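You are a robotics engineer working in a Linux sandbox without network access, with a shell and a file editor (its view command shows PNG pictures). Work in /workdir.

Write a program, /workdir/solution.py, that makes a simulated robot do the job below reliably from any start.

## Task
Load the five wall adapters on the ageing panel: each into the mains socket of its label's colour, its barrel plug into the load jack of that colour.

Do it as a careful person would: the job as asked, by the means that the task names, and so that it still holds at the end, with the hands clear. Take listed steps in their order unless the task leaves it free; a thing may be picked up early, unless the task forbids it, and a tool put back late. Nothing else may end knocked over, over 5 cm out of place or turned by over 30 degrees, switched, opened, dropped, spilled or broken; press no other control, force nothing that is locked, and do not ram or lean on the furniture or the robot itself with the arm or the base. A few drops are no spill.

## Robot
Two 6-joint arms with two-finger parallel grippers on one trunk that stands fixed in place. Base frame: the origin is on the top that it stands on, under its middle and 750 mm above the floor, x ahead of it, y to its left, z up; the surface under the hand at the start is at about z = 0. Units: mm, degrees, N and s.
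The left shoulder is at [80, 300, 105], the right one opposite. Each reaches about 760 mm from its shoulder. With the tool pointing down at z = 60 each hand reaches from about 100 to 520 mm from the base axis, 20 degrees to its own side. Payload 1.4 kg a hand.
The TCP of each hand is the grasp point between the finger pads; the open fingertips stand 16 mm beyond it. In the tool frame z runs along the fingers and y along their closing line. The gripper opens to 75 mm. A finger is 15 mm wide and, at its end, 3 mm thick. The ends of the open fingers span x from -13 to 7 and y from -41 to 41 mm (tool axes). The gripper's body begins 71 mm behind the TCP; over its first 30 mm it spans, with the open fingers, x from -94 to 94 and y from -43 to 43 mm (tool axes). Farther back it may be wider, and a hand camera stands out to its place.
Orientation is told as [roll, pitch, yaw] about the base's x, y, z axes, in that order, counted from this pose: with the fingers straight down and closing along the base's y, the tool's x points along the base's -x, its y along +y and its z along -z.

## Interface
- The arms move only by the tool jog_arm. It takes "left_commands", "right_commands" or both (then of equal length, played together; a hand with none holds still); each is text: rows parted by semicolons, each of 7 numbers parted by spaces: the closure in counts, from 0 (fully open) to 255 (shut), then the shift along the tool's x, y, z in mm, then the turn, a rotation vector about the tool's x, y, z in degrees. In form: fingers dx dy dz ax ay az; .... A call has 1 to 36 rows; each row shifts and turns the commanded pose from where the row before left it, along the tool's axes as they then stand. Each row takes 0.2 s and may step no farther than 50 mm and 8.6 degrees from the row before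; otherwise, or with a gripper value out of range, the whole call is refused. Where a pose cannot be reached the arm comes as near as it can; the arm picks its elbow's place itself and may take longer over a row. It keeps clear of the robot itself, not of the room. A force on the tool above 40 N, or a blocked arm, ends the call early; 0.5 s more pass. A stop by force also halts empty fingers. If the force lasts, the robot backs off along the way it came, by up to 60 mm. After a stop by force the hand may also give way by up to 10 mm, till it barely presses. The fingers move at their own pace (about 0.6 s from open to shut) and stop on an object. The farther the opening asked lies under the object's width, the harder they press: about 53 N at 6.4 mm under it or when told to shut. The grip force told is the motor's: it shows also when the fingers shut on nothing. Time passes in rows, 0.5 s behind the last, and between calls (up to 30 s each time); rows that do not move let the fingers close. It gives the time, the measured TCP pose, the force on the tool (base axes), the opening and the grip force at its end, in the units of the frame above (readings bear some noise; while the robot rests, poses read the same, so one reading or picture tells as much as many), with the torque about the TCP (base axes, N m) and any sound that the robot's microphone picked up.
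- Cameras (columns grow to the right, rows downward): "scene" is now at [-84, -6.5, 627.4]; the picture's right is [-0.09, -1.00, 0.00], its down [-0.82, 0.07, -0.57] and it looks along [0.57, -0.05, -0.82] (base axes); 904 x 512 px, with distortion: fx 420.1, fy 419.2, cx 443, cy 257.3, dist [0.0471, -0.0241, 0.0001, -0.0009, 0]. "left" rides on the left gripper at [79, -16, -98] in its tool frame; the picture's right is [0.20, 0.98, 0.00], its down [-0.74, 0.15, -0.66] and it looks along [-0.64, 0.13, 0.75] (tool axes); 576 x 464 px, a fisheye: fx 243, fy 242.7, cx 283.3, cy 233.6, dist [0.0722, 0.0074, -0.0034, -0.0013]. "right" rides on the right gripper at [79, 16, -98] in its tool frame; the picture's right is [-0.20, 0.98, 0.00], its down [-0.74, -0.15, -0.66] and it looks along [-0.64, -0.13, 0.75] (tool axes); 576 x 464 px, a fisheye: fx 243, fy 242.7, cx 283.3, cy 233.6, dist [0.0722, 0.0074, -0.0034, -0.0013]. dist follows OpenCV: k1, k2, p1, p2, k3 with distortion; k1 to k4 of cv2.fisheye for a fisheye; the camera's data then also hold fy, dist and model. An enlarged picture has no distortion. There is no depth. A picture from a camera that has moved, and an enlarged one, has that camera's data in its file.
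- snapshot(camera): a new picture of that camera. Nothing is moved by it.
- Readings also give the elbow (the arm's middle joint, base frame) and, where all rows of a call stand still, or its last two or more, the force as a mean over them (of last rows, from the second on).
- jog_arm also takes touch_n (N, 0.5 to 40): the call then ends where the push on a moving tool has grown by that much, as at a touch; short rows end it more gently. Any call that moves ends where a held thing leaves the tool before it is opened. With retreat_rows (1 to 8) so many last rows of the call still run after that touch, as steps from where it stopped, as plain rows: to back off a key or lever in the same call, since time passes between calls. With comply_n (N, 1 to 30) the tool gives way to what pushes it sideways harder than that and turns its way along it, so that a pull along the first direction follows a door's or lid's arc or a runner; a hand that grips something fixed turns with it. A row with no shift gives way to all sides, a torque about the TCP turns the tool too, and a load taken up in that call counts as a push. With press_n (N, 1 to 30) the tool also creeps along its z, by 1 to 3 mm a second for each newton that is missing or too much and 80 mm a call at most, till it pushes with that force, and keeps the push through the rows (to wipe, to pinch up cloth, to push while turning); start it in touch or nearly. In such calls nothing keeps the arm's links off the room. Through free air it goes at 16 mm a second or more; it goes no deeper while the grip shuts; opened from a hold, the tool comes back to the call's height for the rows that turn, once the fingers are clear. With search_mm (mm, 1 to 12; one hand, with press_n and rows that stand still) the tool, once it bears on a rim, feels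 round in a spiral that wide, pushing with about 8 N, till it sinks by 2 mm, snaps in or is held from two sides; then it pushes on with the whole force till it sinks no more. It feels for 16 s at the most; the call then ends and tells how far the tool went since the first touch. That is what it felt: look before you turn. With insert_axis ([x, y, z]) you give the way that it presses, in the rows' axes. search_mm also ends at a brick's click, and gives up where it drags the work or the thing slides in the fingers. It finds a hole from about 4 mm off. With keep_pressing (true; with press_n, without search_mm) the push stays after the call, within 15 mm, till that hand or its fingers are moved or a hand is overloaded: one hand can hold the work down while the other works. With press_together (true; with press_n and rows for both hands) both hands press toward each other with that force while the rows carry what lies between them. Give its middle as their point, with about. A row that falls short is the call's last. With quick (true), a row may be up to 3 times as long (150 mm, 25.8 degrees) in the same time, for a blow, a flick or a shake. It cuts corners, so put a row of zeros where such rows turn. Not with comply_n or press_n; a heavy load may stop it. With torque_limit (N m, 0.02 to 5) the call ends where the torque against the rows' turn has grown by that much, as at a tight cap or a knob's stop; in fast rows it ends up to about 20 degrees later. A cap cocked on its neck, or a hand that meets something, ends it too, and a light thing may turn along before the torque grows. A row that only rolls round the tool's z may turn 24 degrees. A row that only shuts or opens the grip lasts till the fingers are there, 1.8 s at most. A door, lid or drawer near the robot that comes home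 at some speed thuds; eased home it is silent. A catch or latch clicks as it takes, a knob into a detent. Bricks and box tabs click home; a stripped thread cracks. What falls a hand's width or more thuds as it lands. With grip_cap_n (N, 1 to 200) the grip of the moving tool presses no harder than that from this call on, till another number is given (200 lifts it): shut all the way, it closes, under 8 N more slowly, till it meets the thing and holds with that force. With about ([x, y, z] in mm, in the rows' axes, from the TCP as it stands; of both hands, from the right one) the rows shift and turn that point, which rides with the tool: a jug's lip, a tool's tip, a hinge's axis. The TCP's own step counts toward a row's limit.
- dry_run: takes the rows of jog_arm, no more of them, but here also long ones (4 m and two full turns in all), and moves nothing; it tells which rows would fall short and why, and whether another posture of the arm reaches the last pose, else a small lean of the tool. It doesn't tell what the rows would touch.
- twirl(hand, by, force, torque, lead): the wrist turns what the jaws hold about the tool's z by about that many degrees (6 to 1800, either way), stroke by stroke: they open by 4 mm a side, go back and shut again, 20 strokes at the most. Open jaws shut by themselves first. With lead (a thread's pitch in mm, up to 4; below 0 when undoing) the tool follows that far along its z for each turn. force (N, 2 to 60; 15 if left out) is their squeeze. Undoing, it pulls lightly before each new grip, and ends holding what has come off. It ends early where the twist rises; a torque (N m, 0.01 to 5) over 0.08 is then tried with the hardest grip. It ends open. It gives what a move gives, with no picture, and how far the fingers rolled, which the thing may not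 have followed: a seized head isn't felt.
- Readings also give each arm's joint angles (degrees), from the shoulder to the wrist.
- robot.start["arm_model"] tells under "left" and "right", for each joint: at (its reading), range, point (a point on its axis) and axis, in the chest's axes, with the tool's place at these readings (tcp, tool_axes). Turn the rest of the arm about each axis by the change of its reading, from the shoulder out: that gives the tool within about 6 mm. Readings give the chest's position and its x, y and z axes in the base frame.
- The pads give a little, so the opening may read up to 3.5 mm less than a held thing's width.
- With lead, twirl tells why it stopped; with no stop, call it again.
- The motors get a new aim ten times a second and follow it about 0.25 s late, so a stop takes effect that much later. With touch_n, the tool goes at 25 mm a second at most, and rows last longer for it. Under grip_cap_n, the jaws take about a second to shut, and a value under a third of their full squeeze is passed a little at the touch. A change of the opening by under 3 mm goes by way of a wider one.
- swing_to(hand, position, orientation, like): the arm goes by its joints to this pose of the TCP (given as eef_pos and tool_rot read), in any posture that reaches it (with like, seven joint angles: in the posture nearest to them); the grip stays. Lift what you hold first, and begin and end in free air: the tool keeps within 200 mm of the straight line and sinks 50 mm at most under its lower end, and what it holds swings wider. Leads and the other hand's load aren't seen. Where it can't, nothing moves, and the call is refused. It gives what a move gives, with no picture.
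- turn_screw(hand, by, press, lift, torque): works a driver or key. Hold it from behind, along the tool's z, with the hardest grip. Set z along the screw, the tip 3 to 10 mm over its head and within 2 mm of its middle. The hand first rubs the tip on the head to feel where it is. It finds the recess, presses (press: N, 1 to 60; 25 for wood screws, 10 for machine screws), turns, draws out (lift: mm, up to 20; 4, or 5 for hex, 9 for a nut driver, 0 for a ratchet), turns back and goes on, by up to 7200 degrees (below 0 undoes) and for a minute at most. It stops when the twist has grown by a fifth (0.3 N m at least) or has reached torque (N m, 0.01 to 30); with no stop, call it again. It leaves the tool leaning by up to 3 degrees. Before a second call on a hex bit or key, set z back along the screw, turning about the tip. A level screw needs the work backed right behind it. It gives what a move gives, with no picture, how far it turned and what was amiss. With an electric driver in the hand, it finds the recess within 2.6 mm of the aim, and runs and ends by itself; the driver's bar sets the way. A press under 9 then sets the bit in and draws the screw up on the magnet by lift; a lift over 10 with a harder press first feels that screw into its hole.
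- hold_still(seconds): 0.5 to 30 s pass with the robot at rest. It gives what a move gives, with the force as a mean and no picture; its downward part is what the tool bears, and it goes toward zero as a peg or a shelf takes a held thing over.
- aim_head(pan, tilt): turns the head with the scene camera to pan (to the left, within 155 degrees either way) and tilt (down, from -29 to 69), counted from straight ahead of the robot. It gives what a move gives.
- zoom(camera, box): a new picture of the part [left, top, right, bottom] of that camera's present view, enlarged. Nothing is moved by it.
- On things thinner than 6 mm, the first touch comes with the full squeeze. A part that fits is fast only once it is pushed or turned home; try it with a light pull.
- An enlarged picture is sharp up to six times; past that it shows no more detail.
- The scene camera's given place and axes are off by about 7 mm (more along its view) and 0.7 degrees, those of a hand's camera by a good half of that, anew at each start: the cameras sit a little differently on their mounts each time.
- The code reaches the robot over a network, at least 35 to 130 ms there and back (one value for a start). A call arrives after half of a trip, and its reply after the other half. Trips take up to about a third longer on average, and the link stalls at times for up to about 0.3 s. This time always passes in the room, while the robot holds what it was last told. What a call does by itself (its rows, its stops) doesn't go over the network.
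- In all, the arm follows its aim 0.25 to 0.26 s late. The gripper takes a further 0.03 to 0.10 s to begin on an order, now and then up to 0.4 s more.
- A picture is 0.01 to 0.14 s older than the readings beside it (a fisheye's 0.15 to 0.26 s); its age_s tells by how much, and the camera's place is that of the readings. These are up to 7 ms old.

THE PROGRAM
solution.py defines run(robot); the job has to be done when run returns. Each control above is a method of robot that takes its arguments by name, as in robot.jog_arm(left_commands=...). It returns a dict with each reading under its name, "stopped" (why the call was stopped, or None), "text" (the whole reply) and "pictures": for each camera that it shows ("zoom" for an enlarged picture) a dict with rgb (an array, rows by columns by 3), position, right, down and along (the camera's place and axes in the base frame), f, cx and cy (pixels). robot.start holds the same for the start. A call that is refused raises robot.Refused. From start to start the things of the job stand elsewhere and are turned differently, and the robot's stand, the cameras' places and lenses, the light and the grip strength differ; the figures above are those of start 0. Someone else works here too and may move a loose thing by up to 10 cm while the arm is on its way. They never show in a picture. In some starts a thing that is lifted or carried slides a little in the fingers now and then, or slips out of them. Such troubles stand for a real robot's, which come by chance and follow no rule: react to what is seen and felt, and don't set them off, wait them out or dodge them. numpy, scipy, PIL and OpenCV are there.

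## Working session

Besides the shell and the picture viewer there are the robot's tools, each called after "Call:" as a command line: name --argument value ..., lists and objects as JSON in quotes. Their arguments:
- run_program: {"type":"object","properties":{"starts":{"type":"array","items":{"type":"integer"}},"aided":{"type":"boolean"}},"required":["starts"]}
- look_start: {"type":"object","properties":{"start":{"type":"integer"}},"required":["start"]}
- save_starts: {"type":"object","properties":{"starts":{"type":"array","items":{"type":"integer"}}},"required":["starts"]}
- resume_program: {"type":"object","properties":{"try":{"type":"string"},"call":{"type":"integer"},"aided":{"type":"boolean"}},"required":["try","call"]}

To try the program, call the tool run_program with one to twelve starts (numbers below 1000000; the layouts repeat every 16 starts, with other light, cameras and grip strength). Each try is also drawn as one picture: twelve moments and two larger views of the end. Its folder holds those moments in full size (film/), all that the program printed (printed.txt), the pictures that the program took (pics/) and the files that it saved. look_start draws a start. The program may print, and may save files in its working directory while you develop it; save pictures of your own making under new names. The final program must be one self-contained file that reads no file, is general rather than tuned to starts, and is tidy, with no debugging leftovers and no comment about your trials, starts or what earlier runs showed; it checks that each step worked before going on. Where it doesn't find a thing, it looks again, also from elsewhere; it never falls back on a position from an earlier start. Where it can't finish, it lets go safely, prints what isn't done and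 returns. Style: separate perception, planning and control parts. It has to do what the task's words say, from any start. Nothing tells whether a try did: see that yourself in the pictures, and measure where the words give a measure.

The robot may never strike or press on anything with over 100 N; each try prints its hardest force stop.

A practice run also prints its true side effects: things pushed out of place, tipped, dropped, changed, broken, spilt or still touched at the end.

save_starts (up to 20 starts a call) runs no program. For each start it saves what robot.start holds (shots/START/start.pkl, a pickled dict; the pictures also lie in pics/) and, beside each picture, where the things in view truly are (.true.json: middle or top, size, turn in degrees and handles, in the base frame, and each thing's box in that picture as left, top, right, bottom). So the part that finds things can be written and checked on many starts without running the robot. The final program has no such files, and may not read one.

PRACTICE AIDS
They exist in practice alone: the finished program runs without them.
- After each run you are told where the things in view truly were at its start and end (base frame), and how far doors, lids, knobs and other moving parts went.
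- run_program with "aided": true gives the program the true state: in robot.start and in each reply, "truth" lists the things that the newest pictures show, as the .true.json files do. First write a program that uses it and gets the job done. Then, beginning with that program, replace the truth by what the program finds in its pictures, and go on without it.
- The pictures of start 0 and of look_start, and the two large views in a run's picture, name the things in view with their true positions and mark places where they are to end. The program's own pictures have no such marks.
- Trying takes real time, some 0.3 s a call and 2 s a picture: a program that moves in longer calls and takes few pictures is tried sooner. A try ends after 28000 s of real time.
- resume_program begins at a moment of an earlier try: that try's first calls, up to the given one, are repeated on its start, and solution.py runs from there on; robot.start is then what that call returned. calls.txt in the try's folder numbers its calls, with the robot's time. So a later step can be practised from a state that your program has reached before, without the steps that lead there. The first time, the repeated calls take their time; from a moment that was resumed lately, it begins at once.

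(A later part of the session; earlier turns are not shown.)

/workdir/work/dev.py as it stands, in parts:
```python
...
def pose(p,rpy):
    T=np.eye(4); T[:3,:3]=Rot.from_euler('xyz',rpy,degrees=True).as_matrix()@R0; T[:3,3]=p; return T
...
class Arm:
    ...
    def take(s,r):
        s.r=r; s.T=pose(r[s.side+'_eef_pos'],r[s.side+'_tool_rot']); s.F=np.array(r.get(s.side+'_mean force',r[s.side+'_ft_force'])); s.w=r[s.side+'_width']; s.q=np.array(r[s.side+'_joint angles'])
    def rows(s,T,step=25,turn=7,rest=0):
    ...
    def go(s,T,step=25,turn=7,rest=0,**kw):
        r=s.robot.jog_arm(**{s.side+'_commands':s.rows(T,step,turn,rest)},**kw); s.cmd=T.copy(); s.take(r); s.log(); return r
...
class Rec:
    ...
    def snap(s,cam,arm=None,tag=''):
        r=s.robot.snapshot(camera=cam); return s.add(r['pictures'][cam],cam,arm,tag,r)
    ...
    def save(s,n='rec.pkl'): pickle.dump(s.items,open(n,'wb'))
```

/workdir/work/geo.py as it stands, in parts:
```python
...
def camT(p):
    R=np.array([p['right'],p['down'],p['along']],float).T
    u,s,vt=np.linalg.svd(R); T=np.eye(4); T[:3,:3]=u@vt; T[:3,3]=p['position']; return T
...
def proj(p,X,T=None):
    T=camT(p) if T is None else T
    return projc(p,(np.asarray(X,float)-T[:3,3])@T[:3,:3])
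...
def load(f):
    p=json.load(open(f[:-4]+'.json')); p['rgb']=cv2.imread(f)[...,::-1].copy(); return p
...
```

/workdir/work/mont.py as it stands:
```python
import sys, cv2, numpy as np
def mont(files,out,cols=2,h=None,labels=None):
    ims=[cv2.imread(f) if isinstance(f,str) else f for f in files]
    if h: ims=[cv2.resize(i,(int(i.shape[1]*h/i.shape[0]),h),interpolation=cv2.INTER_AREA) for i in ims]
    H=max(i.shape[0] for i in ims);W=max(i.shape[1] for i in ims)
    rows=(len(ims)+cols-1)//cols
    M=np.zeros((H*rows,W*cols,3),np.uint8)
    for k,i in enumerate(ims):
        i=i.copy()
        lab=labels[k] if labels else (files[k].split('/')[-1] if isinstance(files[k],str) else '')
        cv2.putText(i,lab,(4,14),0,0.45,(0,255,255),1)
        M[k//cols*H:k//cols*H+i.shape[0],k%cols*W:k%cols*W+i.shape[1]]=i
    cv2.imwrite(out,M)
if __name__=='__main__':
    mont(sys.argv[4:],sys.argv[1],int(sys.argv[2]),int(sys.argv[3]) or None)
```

View /workdir/work/a.png

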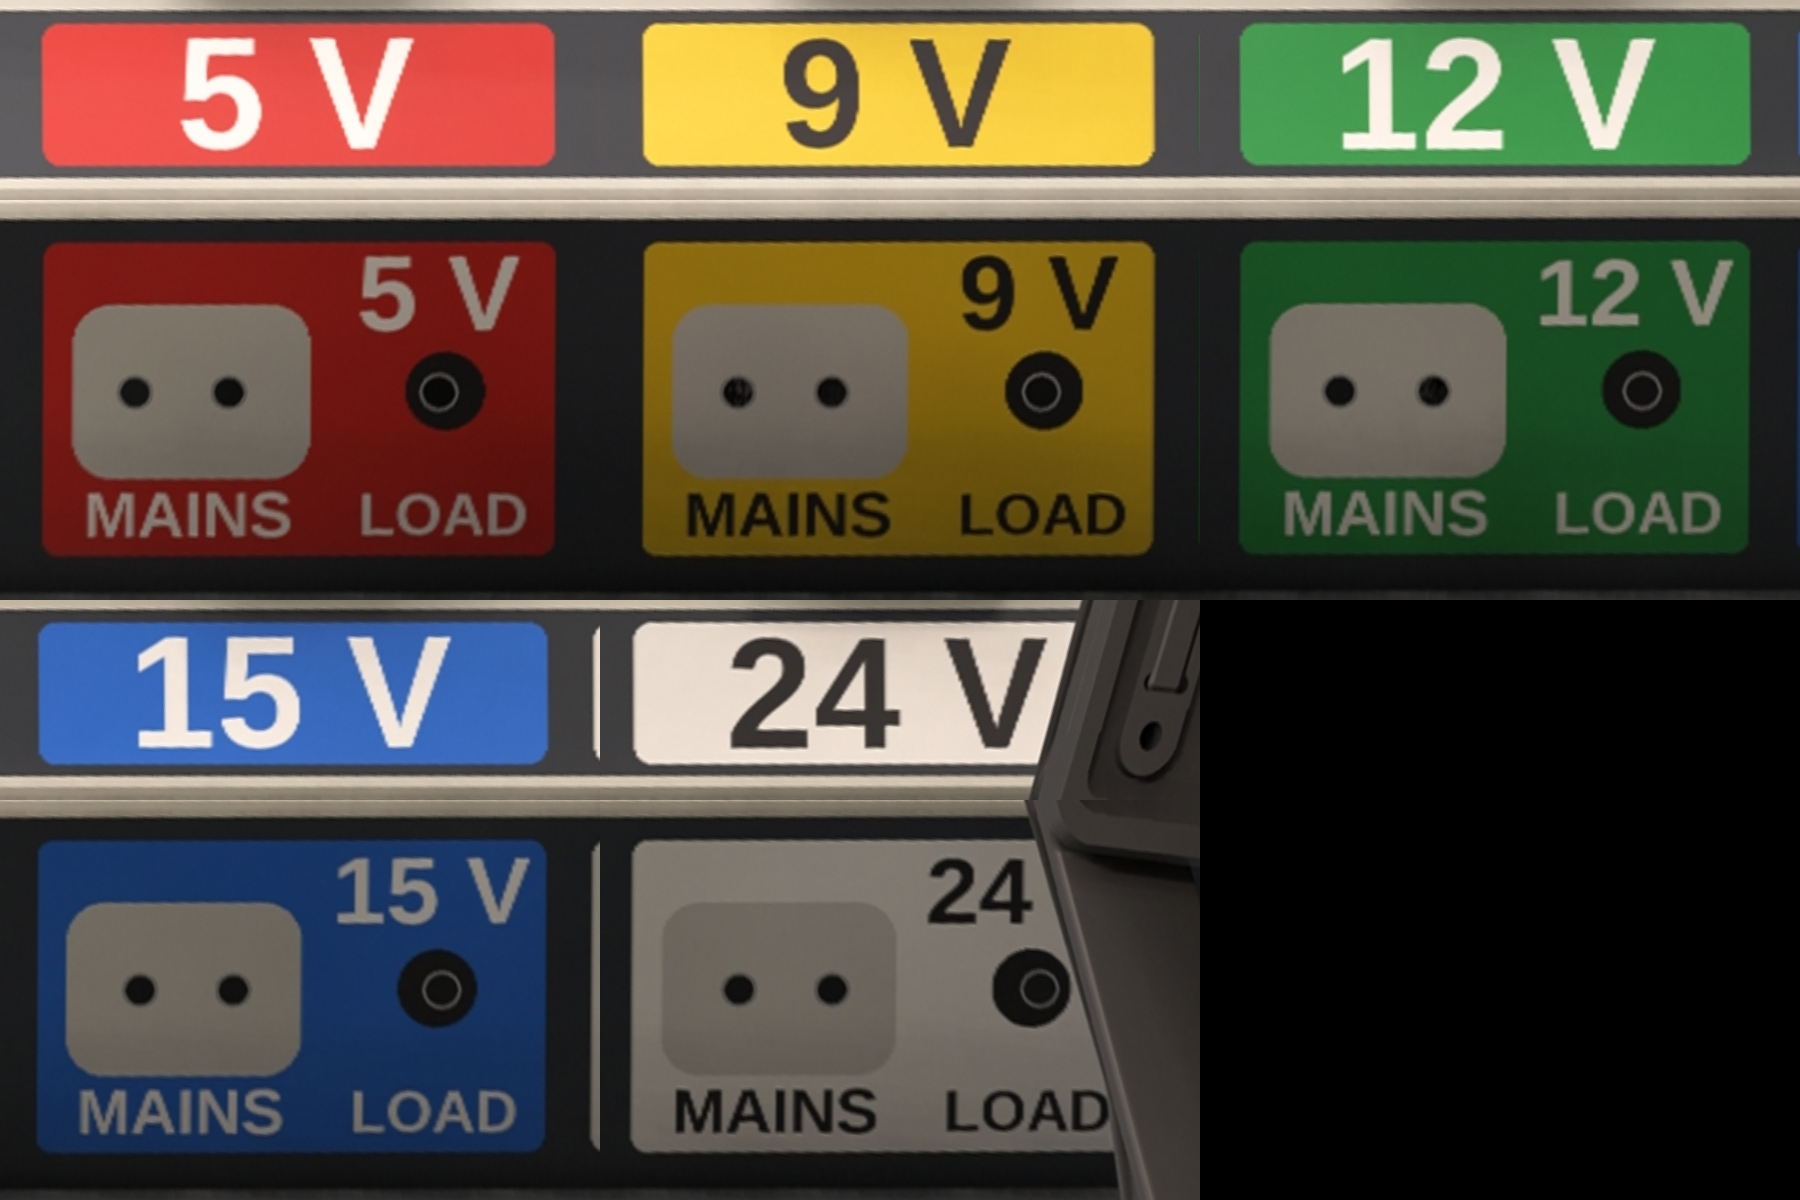

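```bash
cd /workdir/work; cat > ba.py <<'EOF'
from dev import *
from scipy.optimize import least_squares
from mont import mont
names='pp fw z0 z1 py0 py1 pz0 pz1 dy dz dr my jy hz hx hr jr jx tx0 tx1 tz tw hs'.split()
g0=dict(pp=111.2,fw=51,z0=7,z1=69.5,py0=-2.5,py1=45,pz0=22.5,pz1=57,dy=-29.3,dz=39.7,dr=7.8,my=21.5,jy=-29.7,hz=39.7,hx=0,hr=3,jr=3.7,jx=0,tx0=7,tx1=35,tz=75,tw=51,hs=9.5)
def model(g):
    P=[];N=[];K=[]
    def line(a,b,n,k,m):
        for t in np.linspace(0,1,m): P.append(np.array(a)*(1-t)+np.array(b)*t);N.append(n);K.append(k)
    def circ(c,r,k,m=12):
        for a in np.arange(m)*2*np.pi/m:
            n=np.array([0,np.cos(a),np.sin(a)]);P.append(c+r*n);N.append(n);K.append(k)
    for i in range(5):
        c=(2-i)*g['pp']; h=(2-i)*112
        w=g['fw']
        line([0,c-45,g['z0']],[0,c+45,g['z0']],[0,0,1],0,16);line([0,c-45,g['z1']],[0,c+45,g['z1']],[0,0,-1],0,16)
        line([0,c-w,24],[0,c-w,50],[0,1,0],0,10);line([0,c+w,13],[0,c+w,63],[0,-1,0],0,10)
        if i<4:
            line([0,c+8,g['pz0']],[0,c+35,g['pz0']],[0,0,1],1,6);line([0,c+8,g['pz1']],[0,c+35,g['pz1']],[0,0,-1],1,6)
            line([0,c+g['py0'],32],[0,c+g['py0'],48],[0,1,0],1,5);line([0,c+g['py1'],32],[0,c+g['py1'],48],[0,-1,0],1,5)
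        circ(np.array([0,c+g['dy'],g['dz']]),g['dr'],0)
        for s in(-1,1): circ(np.array([g['hx'],h+g['my']+s*g['hs'],g['hz']]),g['hr'],0,8)
        circ(np.array([g['jx'],h+g['jy'],g['hz']]),g['jr'],2)
        z=g['tz'];w=g['tw']
        for a,b in((-45,-32),(32,45)):
            line([g['tx0'],c+a,z],[g['tx0'],c+b,z],[1,0,0],3,4);line([g['tx1'],c+a,z],[g['tx1'],c+b,z],[-1,0,0],3,4)
        line([12,c-w,z],[30,c-w,z],[0,1,0],3,5);line([12,c+w,z],[30,c+w,z],[0,-1,0],3,5)
    return np.array(P,float),np.array(N,float),np.array(K)
def delta(T,v):
    D=np.eye(4);D[:3,:3]=Rot.from_rotvec(np.radians(v[3:])).as_matrix();D[:3,3]=v[:3];return T@D
def measure(p,T,P,N,K,reach):
    uv=proj(p,P,T); tan=np.cross(N,np.where((K==3)[:,None],[0,0,1.],[1.,0,0]))
    t=proj(p,P+0.1*tan,T)-uv; t/=np.linalg.norm(t,axis=1)[:,None]; n=np.c_[-t[:,1],t[:,0]]
    sc=((proj(p,P+0.1*N,T)-uv)*n).sum(1)*10; n*=np.sign(sc)[:,None]; sc=abs(sc)
    s=np.arange(-reach-1,reach+1.01,0.5)
    im=p.setdefault('fl',cv2.GaussianBlur(p['rgb'].astype(np.float32),(0,0),0.7))
    pr=0
    for o in(-1,0,1):
        m=(uv[:,None]+s[None,:,None]*n[:,None]+o*t[:,None]).astype(np.float32)
        pr=pr+cv2.remap(im,m[...,0],m[...,1],cv2.INTER_CUBIC)/3
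    v=np.where((K==1)[:,None],pr.min(2),pr.max(2))
    d=v[:,2:]-v[:,:-2]; d=np.where((K==2)[:,None],(v-v.min(1)[:,None])[:,1:-1]*(abs(s[1:-1])[None]<2.5*sc[:,None]),d); s=s[1:-1]
    j=np.clip((d*np.exp(-0.5*(s/reach)**2)).argmax(1),1,len(s)-2); i=np.arange(len(j))
    a,b,c=d[i,j-1],d[i,j],d[i,j+1]
    off=s[j]+0.25*(a-c)/np.minimum(a-2*b+c,-1e-6)
    H,W=im.shape[:2]; Z=((P-T[:3,3])@T[:3,:3])[:,2]
    ok=(b>6)&(b>=a)&(b>=c)&(uv>5).all(1)&(uv[:,0]<W-5)&(uv[:,1]<H-5)&(Z>0)&((K!=2)|(sc>1.8))&(sc>0.6)
    return np.where(ok)[0],(uv+off[:,None]*n)[ok],n[ok]
def coarse(p,T):
    im=cv2.GaussianBlur(p['rgb'].astype(np.float32),(0,0),2); ch=im/(im.sum(2,keepdims=True)+30)
    cols=np.array([[1,-.7,-.3],[.4,.6,-1],[-.7,1,-.3],[-.8,-.2,1]]); maps=np.clip(ch@cols.T,-1,0.25)
    best=None
    for dz in(-10,0,10):
      for roll in range(-6,7,3):
        for a in np.arange(-9,9.1,1):
            for b in np.arange(-9,9.1,1):
                T2=delta(T,np.array([0,0,dz,a,b,roll])); uv=np.round(proj(p,CP,T2)).astype(int)
                ok=(uv>=0).all(1)&(uv[:,0]<576)&(uv[:,1]<464)
                s=(maps[uv[ok,1],uv[ok,0],CI[ok]]*CW[ok]).sum()
                if best is None or s>best[0]: best=(s,T2)
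    return best[1]
CP=[];CI=[];CW=[]
for i in range(4):
    c=(2-i)*111.2
    for y,z,w in [(y,z,1) for y in(-46,-10,48) for z in(25,40,50)]+[(y,64,1) for y in(0,20,40)]+[(-30,26,1)]+[(y,z,-1) for y in(-55.5,55.5,22,4,40) for z in(30,48)]+[(y,3,-1) for y in(-30,0,30)]+[(-29,40,-1)]:
        CP.append([0,c+y,z]);CI.append(i);CW.append(w)
CP,CI,CW=map(np.array,(CP,CI,CW))
def fit(pics,T,M,reaches=(6,4,2,2)):
    for k,r in enumerate(reaches):
        use=pics if k>=2 or pics[0]['cam']=='scene' else pics[:1]
        ms=[measure(p,T,*M,r*(1 if p.get('model') else 2)) for p in use]
        f=lambda v:np.concatenate([((proj(p,M[0][i],delta(T,v))-u)*n).sum(1) for p,(i,u,n) in zip(use,ms)])
        s=least_squares(f,np.zeros(6),loss='cauchy',f_scale=r/5); T=delta(T,s.x)
    return T,ms,s.fun
O=np.array([422.1,-43.5,0])
if __name__=='__main__':
    it=[p for p in pickle.load(open('../runs/003_start0/rec.pkl','rb')) if p['tag']=='panel']
    groups=[it[i:i+2] for i in range(0,36,2)]+[it[36:]]
    g=dict(g0); Ts=[]
    for G in groups:
        T=camT(G[0]);T[:3,3]-=O
        if G[0]['cam']!='scene': T=coarse(G[0],T)
        Ts.append(T)
    for rnd in range(2):
        M=model(g);MS=[]
        for k,G in enumerate(groups):
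            Ts[k],ms,r=fit(G,Ts[k],M);MS.append(ms)
            if rnd: print(k,len(r),np.median(abs(r)),(abs(r)<0.7).mean())
        P0=M[0];B=[]
        for n in names: B.append(model(dict(g,**{n:g[n]+1}))[0]-P0)
        B=np.array(B)
        def f(x):
            P=P0+np.tensordot(x[:len(names)],B,1);v=x[len(names):].reshape(-1,6)
            return np.concatenate([((proj(p,P[i],delta(Ts[k],v[k]))-u)*n).sum(1) for k,G in enumerate(groups) for p,(i,u,n) in zip(G,MS[k])])
        s=least_squares(f,np.zeros(len(names)+6*len(groups)),loss='cauchy',f_scale=0.5,x_scale='jac',max_nfev=25)
        for n,d in zip(names,s.x): g[n]+=d
        Ts=[delta(T,v) for T,v in zip(Ts,s.x[len(names):].reshape(-1,6))]
        print({k:round(float(v),2) for k,v in g.items()},np.median(abs(s.fun)))
    for G,T in zip(groups,Ts):
        C=camT(G[0]);print(G[0]['cam'],T[:3,3]+O-C[:3,3],np.degrees(Rot.from_matrix(T[:3,:3]@C[:3,:3].T).as_rotvec()))
    pickle.dump((g,Ts),open('ba.pkl','wb'))
EOF
time python3 ba.py
```

```text
{'pp': 111.25, 'fw': 50.95, 'z0': 10.53, 'z1': 72.99, 'py0': -2.19, 'py1': 45.13, 'pz0': 25.8, 'pz1': 60.58, 'dy': -29.2, 'dz': 43.3, 'dr': 7.82, 'my': 21.75, 'jy': -29.3, 'hz': 43.39, 'hx': -0.3, 'hr': 2.84, 'jr': 3.5, 'jx': -0.24, 'tx0': 6.36, 'tx1': 34.68, 'tz': 78.93, 'tw': 50.96, 'hs': 9.34} 0.2022773196076073
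0 349 0.16619459000218642 0.9541547277936963
1 359 0.13913273622603323 0.958217270194986
2 398 0.14370151899920142 0.964824120603015
3 426 0.2034039490473688 0.9577464788732394
4 430 0.1587036426890591 0.9604651162790697
5 472 0.17732715138771488 0.9639830508474576
6 454 0.2026431038488082 0.9779735682819384
7 449 0.1662954924395155 0.9732739420935412
8 483 0.21352710728781488 0.9523809523809523
9 315 0.18609523343971185 0.9682539682539683
10 346 0.168206346543156 0.9653179190751445
11 295 0.23267837601510533 0.9355932203389831
12 403 0.24739343726895255 0.9553349875930521
13 478 0.22566064819642015 0.9205020920502092
14 419 0.2856547776907377 0.8973747016706444
15 476 0.2534570391868751 0.9327731092436975
16 480 0.24642299031599862 0.9520833333333333
17 452 0.30008937938180696 0.9247787610619469
18 1305 0.11916476487550422 0.9593869731800766
{'pp': 111.26, 'fw': 50.92, 'z0': 12.42, 'z1': 74.91, 'py0': -2.18, 'py1': 45.11, 'pz0': 27.69, 'pz1': 62.49, 'dy': -29.19, 'dz': 45.22, 'dr': 7.83, 'my': 21.75, 'jy': -29.3, 'hz': 45.31, 'hx': -0.31, 'hr': 2.85, 'jr': 3.5, 'jx': -0.26, 'tx0': 6.36, 'tx1': 34.68, 'tz': 80.84, 'tw': 50.94, 'hs': 9.33} 0.1910605568407573
left [-4.38  3.16  6.6 ] [-0.37 -1.27 -0.58]
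left [-4.51  3.39  5.71] [-0.41 -1.23 -0.47]
left [-3.16  3.76  6.37] [-0.16 -1.57 -0.21]
left [-4.2   5.34  5.3 ] [-0.1  -1.02 -0.22]
left [-5.43  4.19  4.39] [-0.25 -1.   -0.48]
left [-3.84  4.84  4.79] [ 0.06 -1.24 -0.23]
left [-4.04  6.88  2.54] [ 0.17 -0.85 -0.16]
left [-5.94  5.38  1.63] [ 0.05 -0.74 -0.35]
left [-3.7   6.41  1.63] [ 0.34 -1.11 -0.23]
right [ 0.3  15.39  1.22] [ 3.42 -3.67 -4.2 ]
right [-2.99 16.69 -4.25] [ 2.1  -3.31 -4.59]
right [ 3.37 15.54  5.24] [ 4.54 -4.34 -3.58]
right [ 0.21 17.13  2.43] [ 4.57 -3.06 -4.11]
right [-3.77 18.28 -3.35] [ 3.17 -2.77 -4.48]
right [ 1.69 17.66  4.87] [ 5.72 -3.5  -3.56]
right [-0.73 17.85  1.77] [ 5.23 -2.55 -4.19]
right [-5.3  18.86 -3.21] [ 3.79 -2.12 -4.47]
right [ 0.53 18.45  4.48] [ 6.06 -2.58 -3.76]
scene [1.12 5.54 4.49] [-0.3   0.03 -0.34]
real	0m22.018s
user	0m28.575s
sys	0m0.566s
```

```bash
cd /workdir/work; cat > kin.py <<'EOF'
from dev import *
class Kin:
    def __init__(s,start,side):
        m=start['arm_model'][side]; k=[0,1,3,4,5,6]; s.k=k
        s.at=np.array(m['at'])[k]; s.pt=np.array(m['point'])[k]+[0,0,105]; s.ax=np.array(m['axis'])[k]; s.ax/=np.linalg.norm(s.ax,axis=1)[:,None]
        s.M=np.eye(4); u,_,vt=np.linalg.svd(np.array(m['tool_axes']).T); s.M[:3,:3]=u@vt; s.M[:3,3]=np.array(m['tcp'])+[0,0,105]; s.rng=np.array(m['range'])[k]
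    def fk(s,q,jac=False):
        T=np.eye(4);A=[];P=[]
        Rs=Rot.from_rotvec(s.ax*np.radians(q-s.at)[:,None]).as_matrix()
        for R,p,a in zip(Rs,s.pt,s.ax):
            A.append(T[:3,:3]@a);P.append(T[:3,:3]@p+T[:3,3])
            E=np.eye(4);E[:3,:3]=R;E[:3,3]=p-R@p;T=T@E
        T=T@s.M
        if jac:
            A=np.array(A);return T,np.r_[np.cross(A,T[:3,3]-np.array(P)).T,A.T]
        return T
    def ik(s,T,q):
        q=np.array(q,float)
        for _ in range(30):
            C,J=s.fk(q,True); e=np.r_[T[:3,3]-C[:3,3],Rot.from_matrix(T[:3,:3]@C[:3,:3].T).as_rotvec()]
            d=np.degrees(np.linalg.solve(J,e)); q+=d*min(1,15/max(abs(d).max(),1e-9))
            if abs(d).max()<1e-4:break
        return q
def diff(A,B): return np.r_[A[:3,3]-B[:3,3],np.degrees(Rot.from_matrix(A[:3,:3]@B[:3,:3].T).as_rotvec())]
if __name__=='__main__':
    from ba import *
    st=pickle.load(open('../shots/0/start.pkl','rb'))
    it=[p for p in pickle.load(open('../runs/003_start0/rec.pkl','rb')) if p['tag']=='panel'][:36:2]
    g,Ts=pickle.load(open('ba.pkl','rb'))
    for side,sl in(('left',slice(0,9)),('right',slice(9,18))):
        K=Kin(st,side)
        ps=it[sl];obs=[T.copy() for T in Ts[sl]]
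        for T in obs:T[:3,3]+=O-[0,0,5.3]
        print(np.array([diff(K.fk(p['q'][K.k]),p['T']) for p in ps]))
        X=np.linalg.inv(ps[0]['T'])@camT(ps[0])
        Xs=[np.linalg.inv(p['T'])@camT(p) for p in ps]; print(np.array([diff(x,X) for x in Xs]).std(0),X)
        qs=[K.ik(camT(p)@np.linalg.inv(X),p['q'][K.k]) for p in ps]
        def f(x):
            W=delta(np.eye(4),np.r_[x[12:15],0,0,0])
            return np.r_[np.concatenate([diff(W@K.fk(q+x[:6])@delta(X,x[6:12]),T)*[1,1,1,3,3,3] for q,T in zip(qs,obs)])/0.3,x[:6]/3,x[6:9]/3,x[9:12]/.4,x[12:15]/6]
        s=least_squares(f,np.zeros(15));print(side,s.x);print(s.fun[:54].reshape(-1,6)*.3/[1,1,1,3,3,3])
        for p in ps:
            q=p['q'][K.k];T,J=K.fk(q,True); print('dq',K.ik(p['cmd'],q)-K.ik(p['T'],q),'tauF',J[:3].T@p['F']/1000)
EOF
python3 kin.py
```

```text
[[ 0.22  0.09  0.1   0.03 -0.06  0.07]
 [-0.28  0.07 -0.43  0.04  0.06  0.05]
 [ 0.18 -0.15  0.13 -0.05  0.   -0.07]
 [ 0.09 -0.04  0.11 -0.02  0.    0.04]
 [-0.02  0.33 -0.14 -0.03 -0.02  0.08]
 [ 0.11 -0.51  0.45 -0.07 -0.1   0.05]
 [ 0.07  0.31 -0.35  0.    0.    0.02]
 [ 0.1  -0.22  0.3  -0.1  -0.05  0.  ]
 [-0.03  0.14 -0.47  0.05  0.06 -0.02]]
[0.08 0.19 0.21 0.04 0.03 0.03] [[  0.2   -0.74  -0.64  79.1 ]
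 [  0.98   0.15   0.13 -16.15]
 [ -0.    -0.66   0.75 -97.77]
 [  0.     0.     0.     1.  ]]
left [-0.63  1.22 -1.2   0.48 -0.85 -0.81  2.24 -2.24 -1.04 -1.84 -0.3  -0.35 -6.56  2.31  1.44]
[[-0.04  2.34 -1.38  0.15  0.12  0.14]
 [-0.66  1.47  0.12  0.39  0.18  0.17]
 [-0.48  1.67 -0.32 -0.31  0.36 -0.32]
 [-0.16 -0.58 -1.17  0.11 -0.01 -0.17]
 [ 0.34  0.04  0.32  0.45  0.09  0.22]
 [ 0.35 -0.36 -0.17 -0.3   0.14 -0.25]
 [-0.31 -1.89 -0.02 -0.   -0.12 -0.19]
 [ 0.65 -0.71  1.34  0.33 -0.12  0.14]
 [ 0.34 -1.97  1.27 -0.43  0.06 -0.22]]
dq [-0.21 -0.64  0.57 -0.64  0.42 -0.24] tauF [ 0.16 -0.42 -1.12 -0.69 -0.06  0.06]
dq [-0.17  0.85 -1.24  0.58 -0.08  0.54] tauF [ 0.04  0.55  1.32  0.81 -0.02 -0.08]
dq [ 0.24 -0.49  0.66 -0.59 -0.11 -0.25] tauF [-0.16 -0.25 -0.73 -0.44  0.09 -0.01]
dq [ 0.25  1.02 -1.06  0.54  0.31  0.2 ] tauF [-0.44  0.62  1.4   0.86  0.15 -0.12]
dq [-0.27  0.56 -0.58  0.2  -0.37  0.45] tauF [ 0.04  0.62  1.46  1.02 -0.02 -0.14]
dq [ 0.48 -0.62  0.6  -0.32  0.73 -0.2 ] tauF [ 0.04 -0.31 -1.05 -0.67 -0.01  0.06]
dq [ 0.23  0.64 -0.34  0.19  0.28  0.39] tauF [-0.53  0.87  1.68  1.16  0.14 -0.18]
dq [-0.27  0.8  -0.53  0.2  -0.1   0.33] tauF [ 0.    0.74  1.48  1.32 -0.   -0.21]
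dq [ 0.3  -0.75  0.89 -0.93  0.55 -0.41] tauF [ 0.08 -0.3  -1.21 -0.87 -0.04  0.1 ]
[[ 0.05 -0.02  0.04 -0.03 -0.    0.01]
 [ 0.03  0.01 -0.11  0.03  0.05 -0.1 ]
 [-0.29 -0.17 -0.24  0.01  0.07  0.02]
 [-0.13  0.    0.02 -0.03  0.01  0.01]
 [-0.12 -0.24  0.16 -0.06  0.03 -0.06]
 [-0.15  0.2  -0.01 -0.02  0.01  0.05]
 [-0.37  0.38  0.08  0.01  0.07  0.05]
 [-0.06 -0.28  0.28  0.02  0.01  0.03]
 [ 0.25 -0.32  0.07 -0.03 -0.04 -0.09]]
[0.14 0.29 0.22 0.01 0.04 0.02] [[ -0.2   -0.74  -0.64  79.19]
 [  0.98  -0.15  -0.13  17.29]
 [ -0.    -0.66   0.75 -98.78]
 [  0.     0.     0.     1.  ]]
right [  0.12  -0.09   2.68  -5.93  -0.5    5.15   2.56  -2.31   3.28  -0.36   0.02   0.01 -10.85  -0.14   9.14]
[[-0.26 -0.4  -0.59 -0.04  0.13  0.12]
 [ 0.33 -1.03  0.06  0.2   0.06 -0.08]
 [ 0.63 -1.25 -1.28 -0.23  0.08  0.07]
 [-1.15  0.15 -0.57  0.01 -0.    0.06]
 [ 0.08 -0.11  0.07  0.13  0.02 -0.2 ]
 [ 0.34 -0.66 -0.04 -0.26  0.07 -0.08]
 [-0.89  1.34  0.88 -0.02  0.12  0.09]
 [ 0.87  1.6   0.91  0.17 -0.04 -0.23]
 [ 0.09  0.35  0.52 -0.08 -0.14  0.02]]
dq [ 0.45  0.6  -0.63 -0.71  0.74  0.43] tauF [-0.3   0.32  0.84  0.5   0.16 -0.05]
dq [-0.04  0.71 -1.07  0.38 -0.16 -0.24] tauF [ 0.15  0.47  1.17  0.7  -0.08  0.04]
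dq [ 0.12 -0.39  0.56 -0.38  0.31  0.18] tauF [-0.17 -0.45 -1.15 -0.65  0.14  0.01]
dq [ 0.26  0.76 -1.13  0.61 -0.46  0.19] tauF [-0.39  0.48  1.25  0.77  0.16 -0.1 ]
dq [-0.08  0.37 -0.65  0.36 -0.19 -0.27] tauF [ 0.3   0.66  1.54  0.95 -0.15  0.01]
dq [ 0.45 -0.53  0.77 -0.66  0.76  0.36] tauF [ 0.13 -0.32 -1.06 -0.67 -0.02  0.09]
dq [ 0.4   0.4  -0.42  0.08 -0.42 -0.5 ] tauF [-0.44  0.62  1.51  0.98  0.14 -0.14]
dq [-0.25  0.45 -0.41  0.16 -0.55 -0.42] tauF [ 0.18  0.76  1.61  1.11 -0.08 -0.06]
dq [ 0.58 -0.52  0.64 -0.25  0.97  0.99] tauF [ 0.15 -0.25 -0.85 -0.58 -0.01  0.1 ]
```

```bash
cd /workdir; cat > solution.py <<'EOF'
import sys; sys.path.insert(0,'/workdir/work')
from kin import *
def run(robot):
    rec=Rec(robot)
    for side,y in (('left',100),('right',-60)):
        A=Arm(robot,side); K=Kin(robot.start,side)
        A.go(pose([340,y,110],[0,-30,0])); A.go(pose([350,y,80],[0,-30,0]),rest=2)
        q0=K.ik(A.cmd,A.q[K.k]); sg=np.array([1,1,-1,1,1,1])
        seq=list(np.arange(0,2.01,0.2))+list(np.arange(1.8,-2.01,-0.2))+list(np.arange(-1.8,0.81,0.2))
        for a in seq:
            A.go(K.fk(q0+sg*a),rest=1); rec.snap(side,A,'ramp')
        for k in range(4):
            A.take(robot.hold_still(seconds=2)); rec.snap(side,A,'hold')
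        A.go(pose([300,300*np.sign(y),120],[0,-30,0]))
    rec.save()
EOF
```

```text
(no output)
```

Call:
run_program --starts '[0]' --aided true

```text
start 0: the program ran to its end; ended at 138 s after 202 calls; force stops 0; side effects: none; picture: runs/004_start0/film.png
truly, at the start (base frame, mm): red-label adapter lead middle [250.0, 28.0, 4.0]; red-label wall adapter middle [335.0, 80.0, 13.0], turned -78.0 degrees; red-ring barrel plug middle [357.0, 25.0, 6.0], turned -78.0 degrees; yellow-label adapter lead middle [209.0, 183.0, 4.0]; yellow-label wall adapter middle [295.0, 235.0, 13.0], turned -79.0 degrees; yellow-ring barrel plug middle [316.0, 180.0, 6.0], turned -79.0 degrees; green-label adapter lead middle [185.0, -170.0, 4.0]; green-label wall adapter middle [282.0, -148.0, 13.0], turned -97.0 degrees; green-ring barrel plug middle [285.0, -207.0, 6.0], turned -97.0 degrees; blue-label adapter lead middle [228.0, -363.0, 4.0]; blue-label wall adapter middle [303.0, -297.0, 13.0], turned -68.0 degrees; blue-ring barrel plug middle [334.0, -347.0, 6.0], turned -68.0 degrees; white-label adapter lead middle [265.0, -93.0, 3.0]; white-label wall adapter middle [350.0, -51.0, 13.0], turned -75.0 degrees; white-ring barrel plug middle [375.0, -104.0, 6.0], turned -75.0 degrees; green terminal block middle [339.0, 443.0, 19.0], turned 0.0 degrees
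truly, at the end (base frame, mm): red-label adapter lead middle [250.0, 28.0, 4.0]; red-label wall adapter middle [335.0, 80.0, 13.0], turned -78.0 degrees; red-ring barrel plug middle [357.0, 25.0, 6.0], turned -78.0 degrees; yellow-label adapter lead middle [209.0, 183.0, 4.0]; yellow-label wall adapter middle [295.0, 235.0, 13.0], turned -79.0 degrees; yellow-ring barrel plug middle [316.0, 180.0, 6.0], turned -79.0 degrees; green-label adapter lead middle [185.0, -170.0, 4.0]; green-label wall adapter middle [282.0, -148.0, 13.0], turned -97.0 degrees; green-ring barrel plug middle [285.0, -207.0, 6.0], turned -97.0 degrees; blue-label adapter lead middle [228.0, -363.0, 4.0]; blue-label wall adapter middle [303.0, -297.0, 13.0], turned -68.0 degrees; blue-ring barrel plug middle [334.0, -347.0, 6.0], turned -68.0 degrees; white-label adapter lead middle [265.0, -93.0, 3.0]; white-label wall adapter middle [350.0, -51.0, 13.0], turned -75.0 degrees; white-ring barrel plug middle [375.0, -104.0, 6.0], turned -75.0 degrees; copper rod coil middle [275.0, 445.0, 23.0], turned -90.0 degrees
3.12 -66.3   82.22] [  1.58 -30.16  -0.38] err [ 0.18 -0.3  -1.22] [-0.38  0.36  0.38] F [1.8 1.2 1. ] w 74.7 0.0 q [ 42.8   9.1   0.  106.2  41.  108.8  38.5] 
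t=111.4 right cmd [352.74 -65.51  81.94] [  1.38 -30.13  -0.33] err [ 0.46 -1.19 -0.94] [-0.18  0.33  0.33] F [ 1.2  2.2 -0.1] w 74.7 0.2 q [ 42.8   9.1   0.  106.2  41.  108.8  38.5] 
t=112.6 right cmd [352.36 -64.72  81.66] [  1.19 -30.11  -0.29] err [ 0.54 -1.58 -0.66] [0.01 0.31 0.29] F [1.8 1.8 0.6] w 74.7 0.1 q [ 42.9   9.1   0.  106.3  41.  108.8  38.5] 
t=113.7 right cmd [351.97 -63.93  81.38] [  0.99 -30.09  -0.24] err [-0.97 -1.57 -0.48] [0.21 0.39 0.14] F [0.4 0.3 0.2] w 74.7 0.0 q [ 43.1   9.1   0.  106.2  41.3 108.9  38.9] 
t=114.8 right cmd [351.58 -63.14  81.1 ] [  0.79 -30.07  -0.19] err [-0.88 -2.06 -0.3 ] [0.41 0.37 0.19] F [ 0.5 -0.9  1. ] w 74.7 0.0 q [ 43.2   9.1   0.  106.2  41.3 108.9  39. ] 
t=116.0 right cmd [351.19 -62.36  80.83] [  0.59 -30.05  -0.15] err [-0.79 -2.54 -0.03] [0.31 0.15 0.05] F [-1.  -3.  -0.2] w 74.7 0.0 q [ 43.5   9.2   0.  106.2  41.4 109.4  39.3] 
t=117.1 right cmd [350.8  -61.57  80.55] [  0.4  -30.03  -0.1 ] err [-1.2  -1.53  0.05] [ 0.5   0.03 -0.  ] F [ 0.2 -2.9 -1.1] w 74.7 0.1 q [ 43.7   9.2   0.  106.2  41.4 109.6  39.6] 
t=118.2 right cmd [350.4  -60.79  80.28] [  0.2  -30.01  -0.05] err [-0.8  -2.21  0.42] [ 0.7   0.01 -0.05] F [-1.4 -2.3 -1. ] w 74.7 0.2 q [ 43.8   9.2   0.  106.2  41.4 109.6  39.6] 
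t=119.4 right cmd [350. -60.  80.] [  0. -30.  -0.] err [-1.2 -1.4  0.3] [ 0.6  0.2 -0.2] F [-1.7 -3.6 -1.2] w 74.7 0.1 q [ 44.1   9.8   0.  105.5  42.  109.8  40.1] 
t=120.5 right cmd [349.6  -59.22  79.73] [ -0.2  -29.99   0.05] err [-0.8  -2.08  0.67] [ 0.8   0.19 -0.15] F [-2.  -2.7 -0.9] w 74.7 0.0 q [ 44.1   9.8   0.  105.5  42.  109.8  40.1] 
t=121.9 right cmd [349.2  -58.43  79.45] [ -0.4  -29.98   0.1 ] err [-0.7  -1.67  0.45] [0.4  0.38 0.2 ] F [-1.2 -2.7 -1.4] w 74.7 0.1 q [ 44.5  10.3   0.  104.9  42.7 110.2  40.2] 
t=123.1 right cmd [348.79 -57.65  79.18] [ -0.6  -29.97   0.15] err [-0.59 -1.75  0.62] [0.5  0.37 0.25] F [-2.3 -2.2 -0.7] w 74.7 0.1 q [ 44.6  10.4   0.  104.8  42.7 110.2  40.2] 
t=124.2 right cmd [348.38 -56.86  78.91] [ -0.8  -29.96   0.21] err [-0.88 -1.44  0.79] [0.5  0.06 0.09] F [-1.  -1.5 -1.1] w 74.7 0.0 q [ 44.9  10.5   0.  104.8  42.6 110.7  40.7] 
t=138.1 right cmd [ 300. -300.  120.] [  0. -30.   0.] err [2.5 1.6 1.6] [-0.4 -0.5 -0.1] F [1.6 0.8 0.6] w 74.7 0.1 q [  0.8 -25.5   0.  127.5  47.5  90.8   0.7]
```

```bash
cd /workdir/work; python3 -c "import matplotlib; print(matplotlib.__version__)"; cat > an4.py <<'EOF'
from kin import *
from ba import *
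st=pickle.load(open('../shots/0/start.pkl','rb'))
it=pickle.load(open('../runs/004_start0/rec.pkl','rb'))
g,_=pickle.load(open('ba.pkl','rb'))
for k in 'z0 z1 pz0 pz1 dz hz tz'.split(): g[k]-=5.3
M=model(g); out={}
for side in('left','right'):
    K=Kin(st,side); ps=[p for p in it if p['cam']==side]
    X=np.linalg.inv(ps[0]['T'])@camT(ps[0]); E=None; rows=[]
    for p in ps:
        C=camT(p);T=C.copy();T[:3,3]-=O
        T=coarse(p,T) if E is None else C@E
        T,ms,r=fit([p],T,M); E=np.linalg.inv(C)@T
        if not rows: W=C@np.linalg.inv(T)
        q=p['q'][K.k]
        rows.append([K.ik(p['cmd'],q),q,K.ik(C@np.linalg.inv(X),q),K.ik(W@T@np.linalg.inv(X),q),K.ik(p['T'],q),diff(W@T@np.linalg.inv(X),C@np.linalg.inv(X))])
    out[side]=np.array(rows)
pickle.dump(out,open('an4.pkl','wb'))
EOF
python3 an4.py; cat > plot.py <<'EOF'
import numpy as np, cv2
COL=[(200,0,0),(0,140,0),(0,0,220),(0,150,200),(160,0,160),(100,100,100)]
def plot(ys,title='',x=None,w=600,h=300):
    im=np.full((h,w,3),255,np.uint8); lo=min(np.min(y) for y in ys);hi=max(np.max(y) for y in ys)+1e-9
    step=10**np.floor(np.log10((hi-lo)/2)); step*= 1 if (hi-lo)/step<10 else 2
    Y=lambda v:int(h-10-(v-lo)/(hi-lo)*(h-25))
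    for v in np.arange(np.ceil(lo/step)*step,hi,step): cv2.line(im,(0,Y(v)),(w,Y(v)),(225,225,225));cv2.putText(im,f'{v:.4g}',(0,Y(v)),0,0.35,(0,0,0))
    for y,c in zip(ys,COL):
        xx=np.arange(len(y)) if x is None else np.array(x)
        pts=np.array([[35+(a-xx.min())/(np.ptp(xx))*(w-45),Y(b)] for a,b in zip(xx,y)]).astype(np.int32)
        cv2.polylines(im,[pts],False,c,1,cv2.LINE_AA)
    cv2.putText(im,title,(60,12),0,0.45,(0,0,0));return im
EOF
python3 -c "
from plot import *
from mont import mont
import pickle
o=pickle.load(open('an4.pkl','rb'));ims=[]
for s,r in o.items():
    for j in range(6): ims.append(plot([r[:,k,j]-r[0,0,j] for k in (0,4,2,3)],s+str(j+1)+' cmd,read,camread,true',h=240))
ims+=[plot(list(r[:,5,:3].T),s+' true-read xyz',h=240) for s,r in o.items()]
mont(ims,'a.png',3)"
```

```text
Traceback (most recent call last):
  File "<string>", line 1, in <module>
    import matplotlib; print(matplotlib.__version__)
    ^^^^^^^^^^^^^^^^^
ModuleNotFoundError: No module named 'matplotlib'
```

View /workdir/work/a.png

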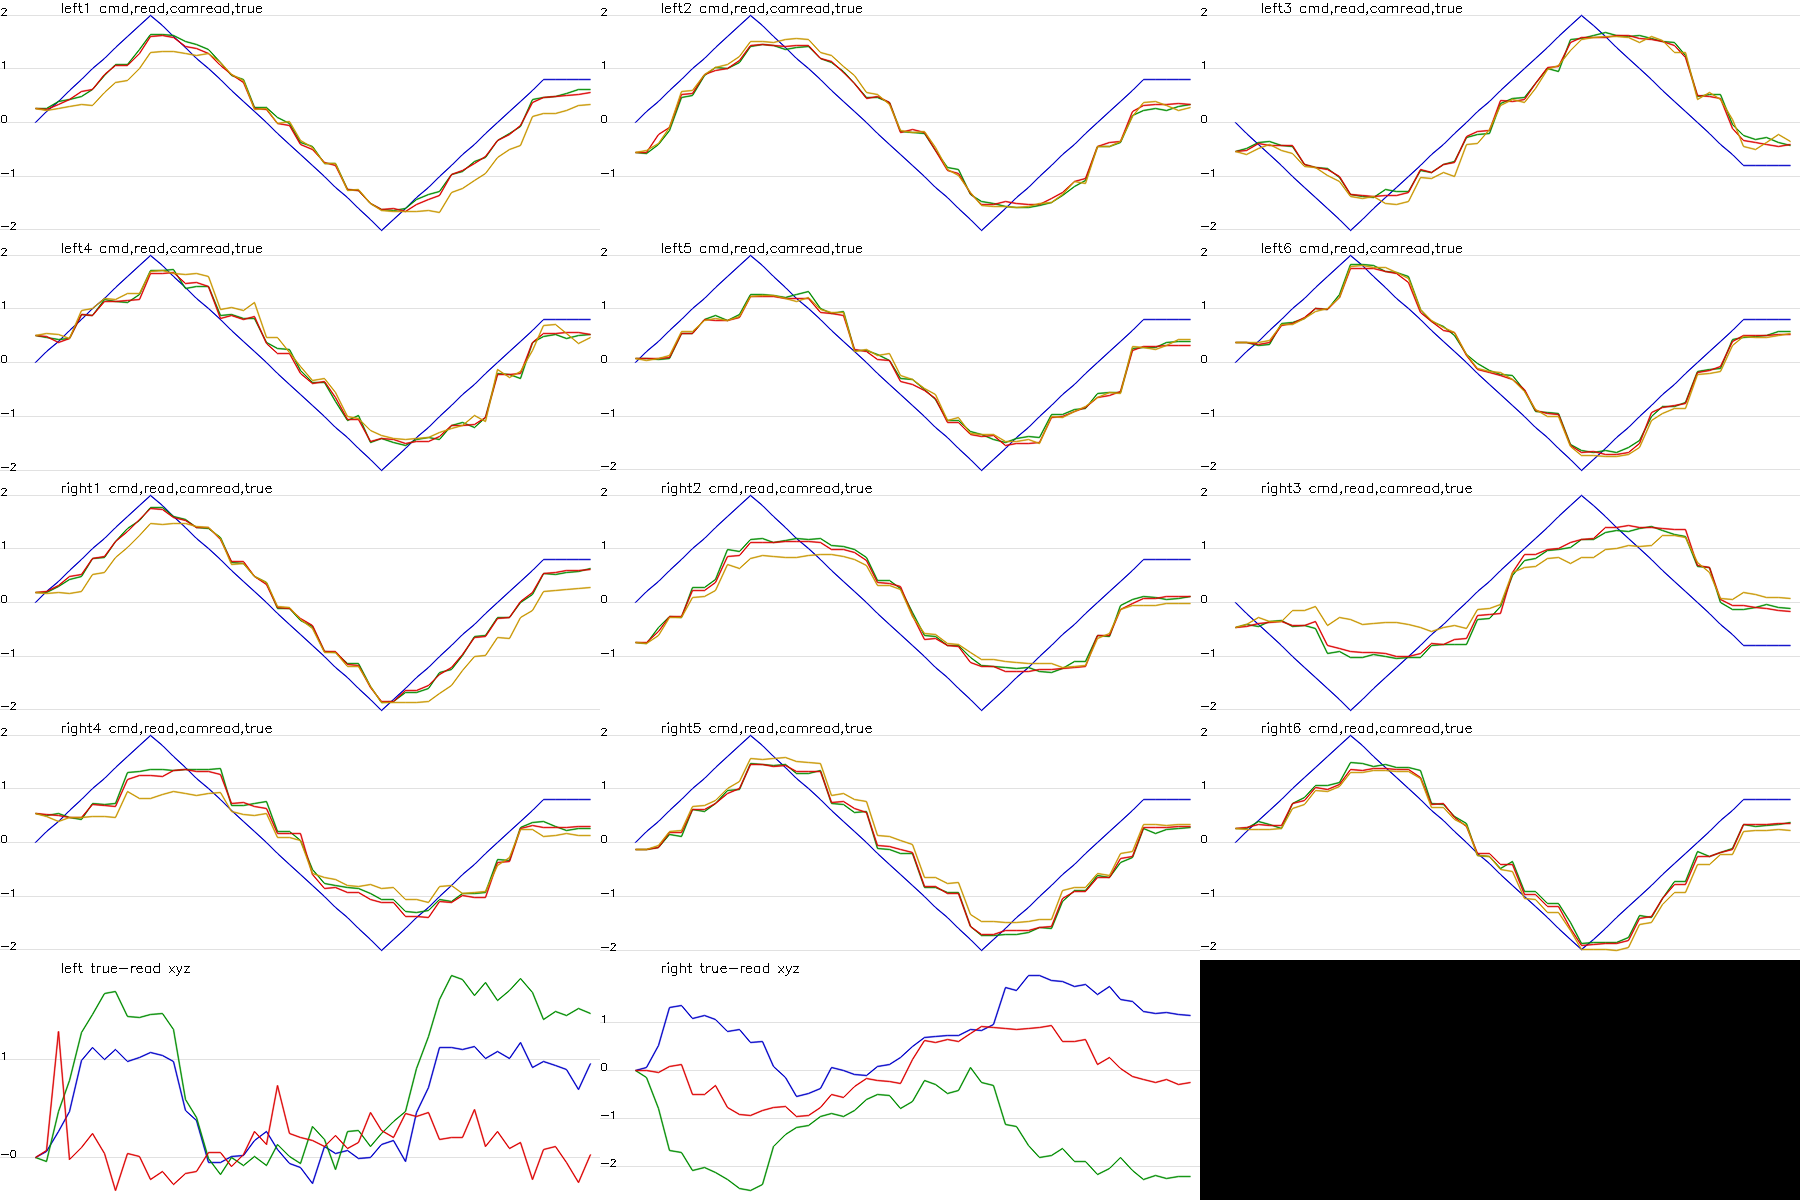

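```bash
cd /workdir; cat >> work/dev.py <<'EOF'
def path_rows(arm,Ts):
    A=arm.cmd;out=[]
    for T in Ts:
        D=np.linalg.inv(A)@T; out.append(np.r_[D[:3,3],np.degrees(Rot.from_matrix(D[:3,:3]).as_rotvec())]);A=T
    return ';'.join(f'{arm.g} '+' '.join(f'{v:.4f}' for v in r) for r in out)
def follow(arm,Ts,**kw):
    r=arm.robot.jog_arm(**{arm.side+'_commands':path_rows(arm,Ts)},**kw); arm.cmd=Ts[-1].copy(); arm.take(r); return r
EOF
cat > solution.py <<'EOF'
import sys; sys.path.insert(0,'/workdir/work')
from kin import *
def run(robot):
    rng=np.random.default_rng(0); res={}
    for side,y in (('left',200),('right',-60)):
        A=Arm(robot,side); K=Kin(robot.start,side)
        A.go(pose([340,y,110],[0,-30,0])); A.go(pose([350,y,80],[0,-30,0]),rest=2)
        q0=K.ik(A.cmd,A.q[K.k]); T0=A.cmd.copy(); sg=np.array([0.6,1,-1.2,1,1,1])
        def sh(T,d):
            T=T.copy();T[:3,3]+=d;return T
        S={'xline':lambda T,q:[sh(T,[-a,0,0]) for a in(15,15,12,9,6,3,0)],
           'jstep':lambda T,q:[K.fk(q-a*sg) for a in(2.5,2.5,2.5,0)],
           'jramp':lambda T,q:[K.fk(q-a*sg) for a in(2.5,2.5,2,1.5,1,0.5,0)],
           'jease':lambda T,q:[K.fk(q-a*sg) for a in(2.5,2.5,1.5,0.8,0.4,0.2,0.1,0)],
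           'dither':lambda T,q:[K.fk(q-a*sg*(-1)**i) for i,a in enumerate(np.linspace(2,0,11))],
           'dither2':lambda T,q:[K.fk(q-a*sg*(-1)**(i//2)) for i,a in enumerate(np.linspace(1.5,0,16))]}
        for n,f in S.items():
            E=[];Q=[]
            for k in range(10):
                T=sh(T0,rng.uniform(-2,2,3)); q=K.ik(T,q0)
                follow(A,f(T,q)+[T]); E.append(diff(A.T,T)); Q.append(K.ik(A.T,q)-q)
            print(side,n,'mean',np.mean(E,0)[:3],'std',np.std(E,0)[:3],'q mean',np.mean(Q,0),'std',np.std(Q,0))
        A.go(pose([300,300*np.sign(y),120],[0,-30,0]))
EOF
```

```text
(no output)
```

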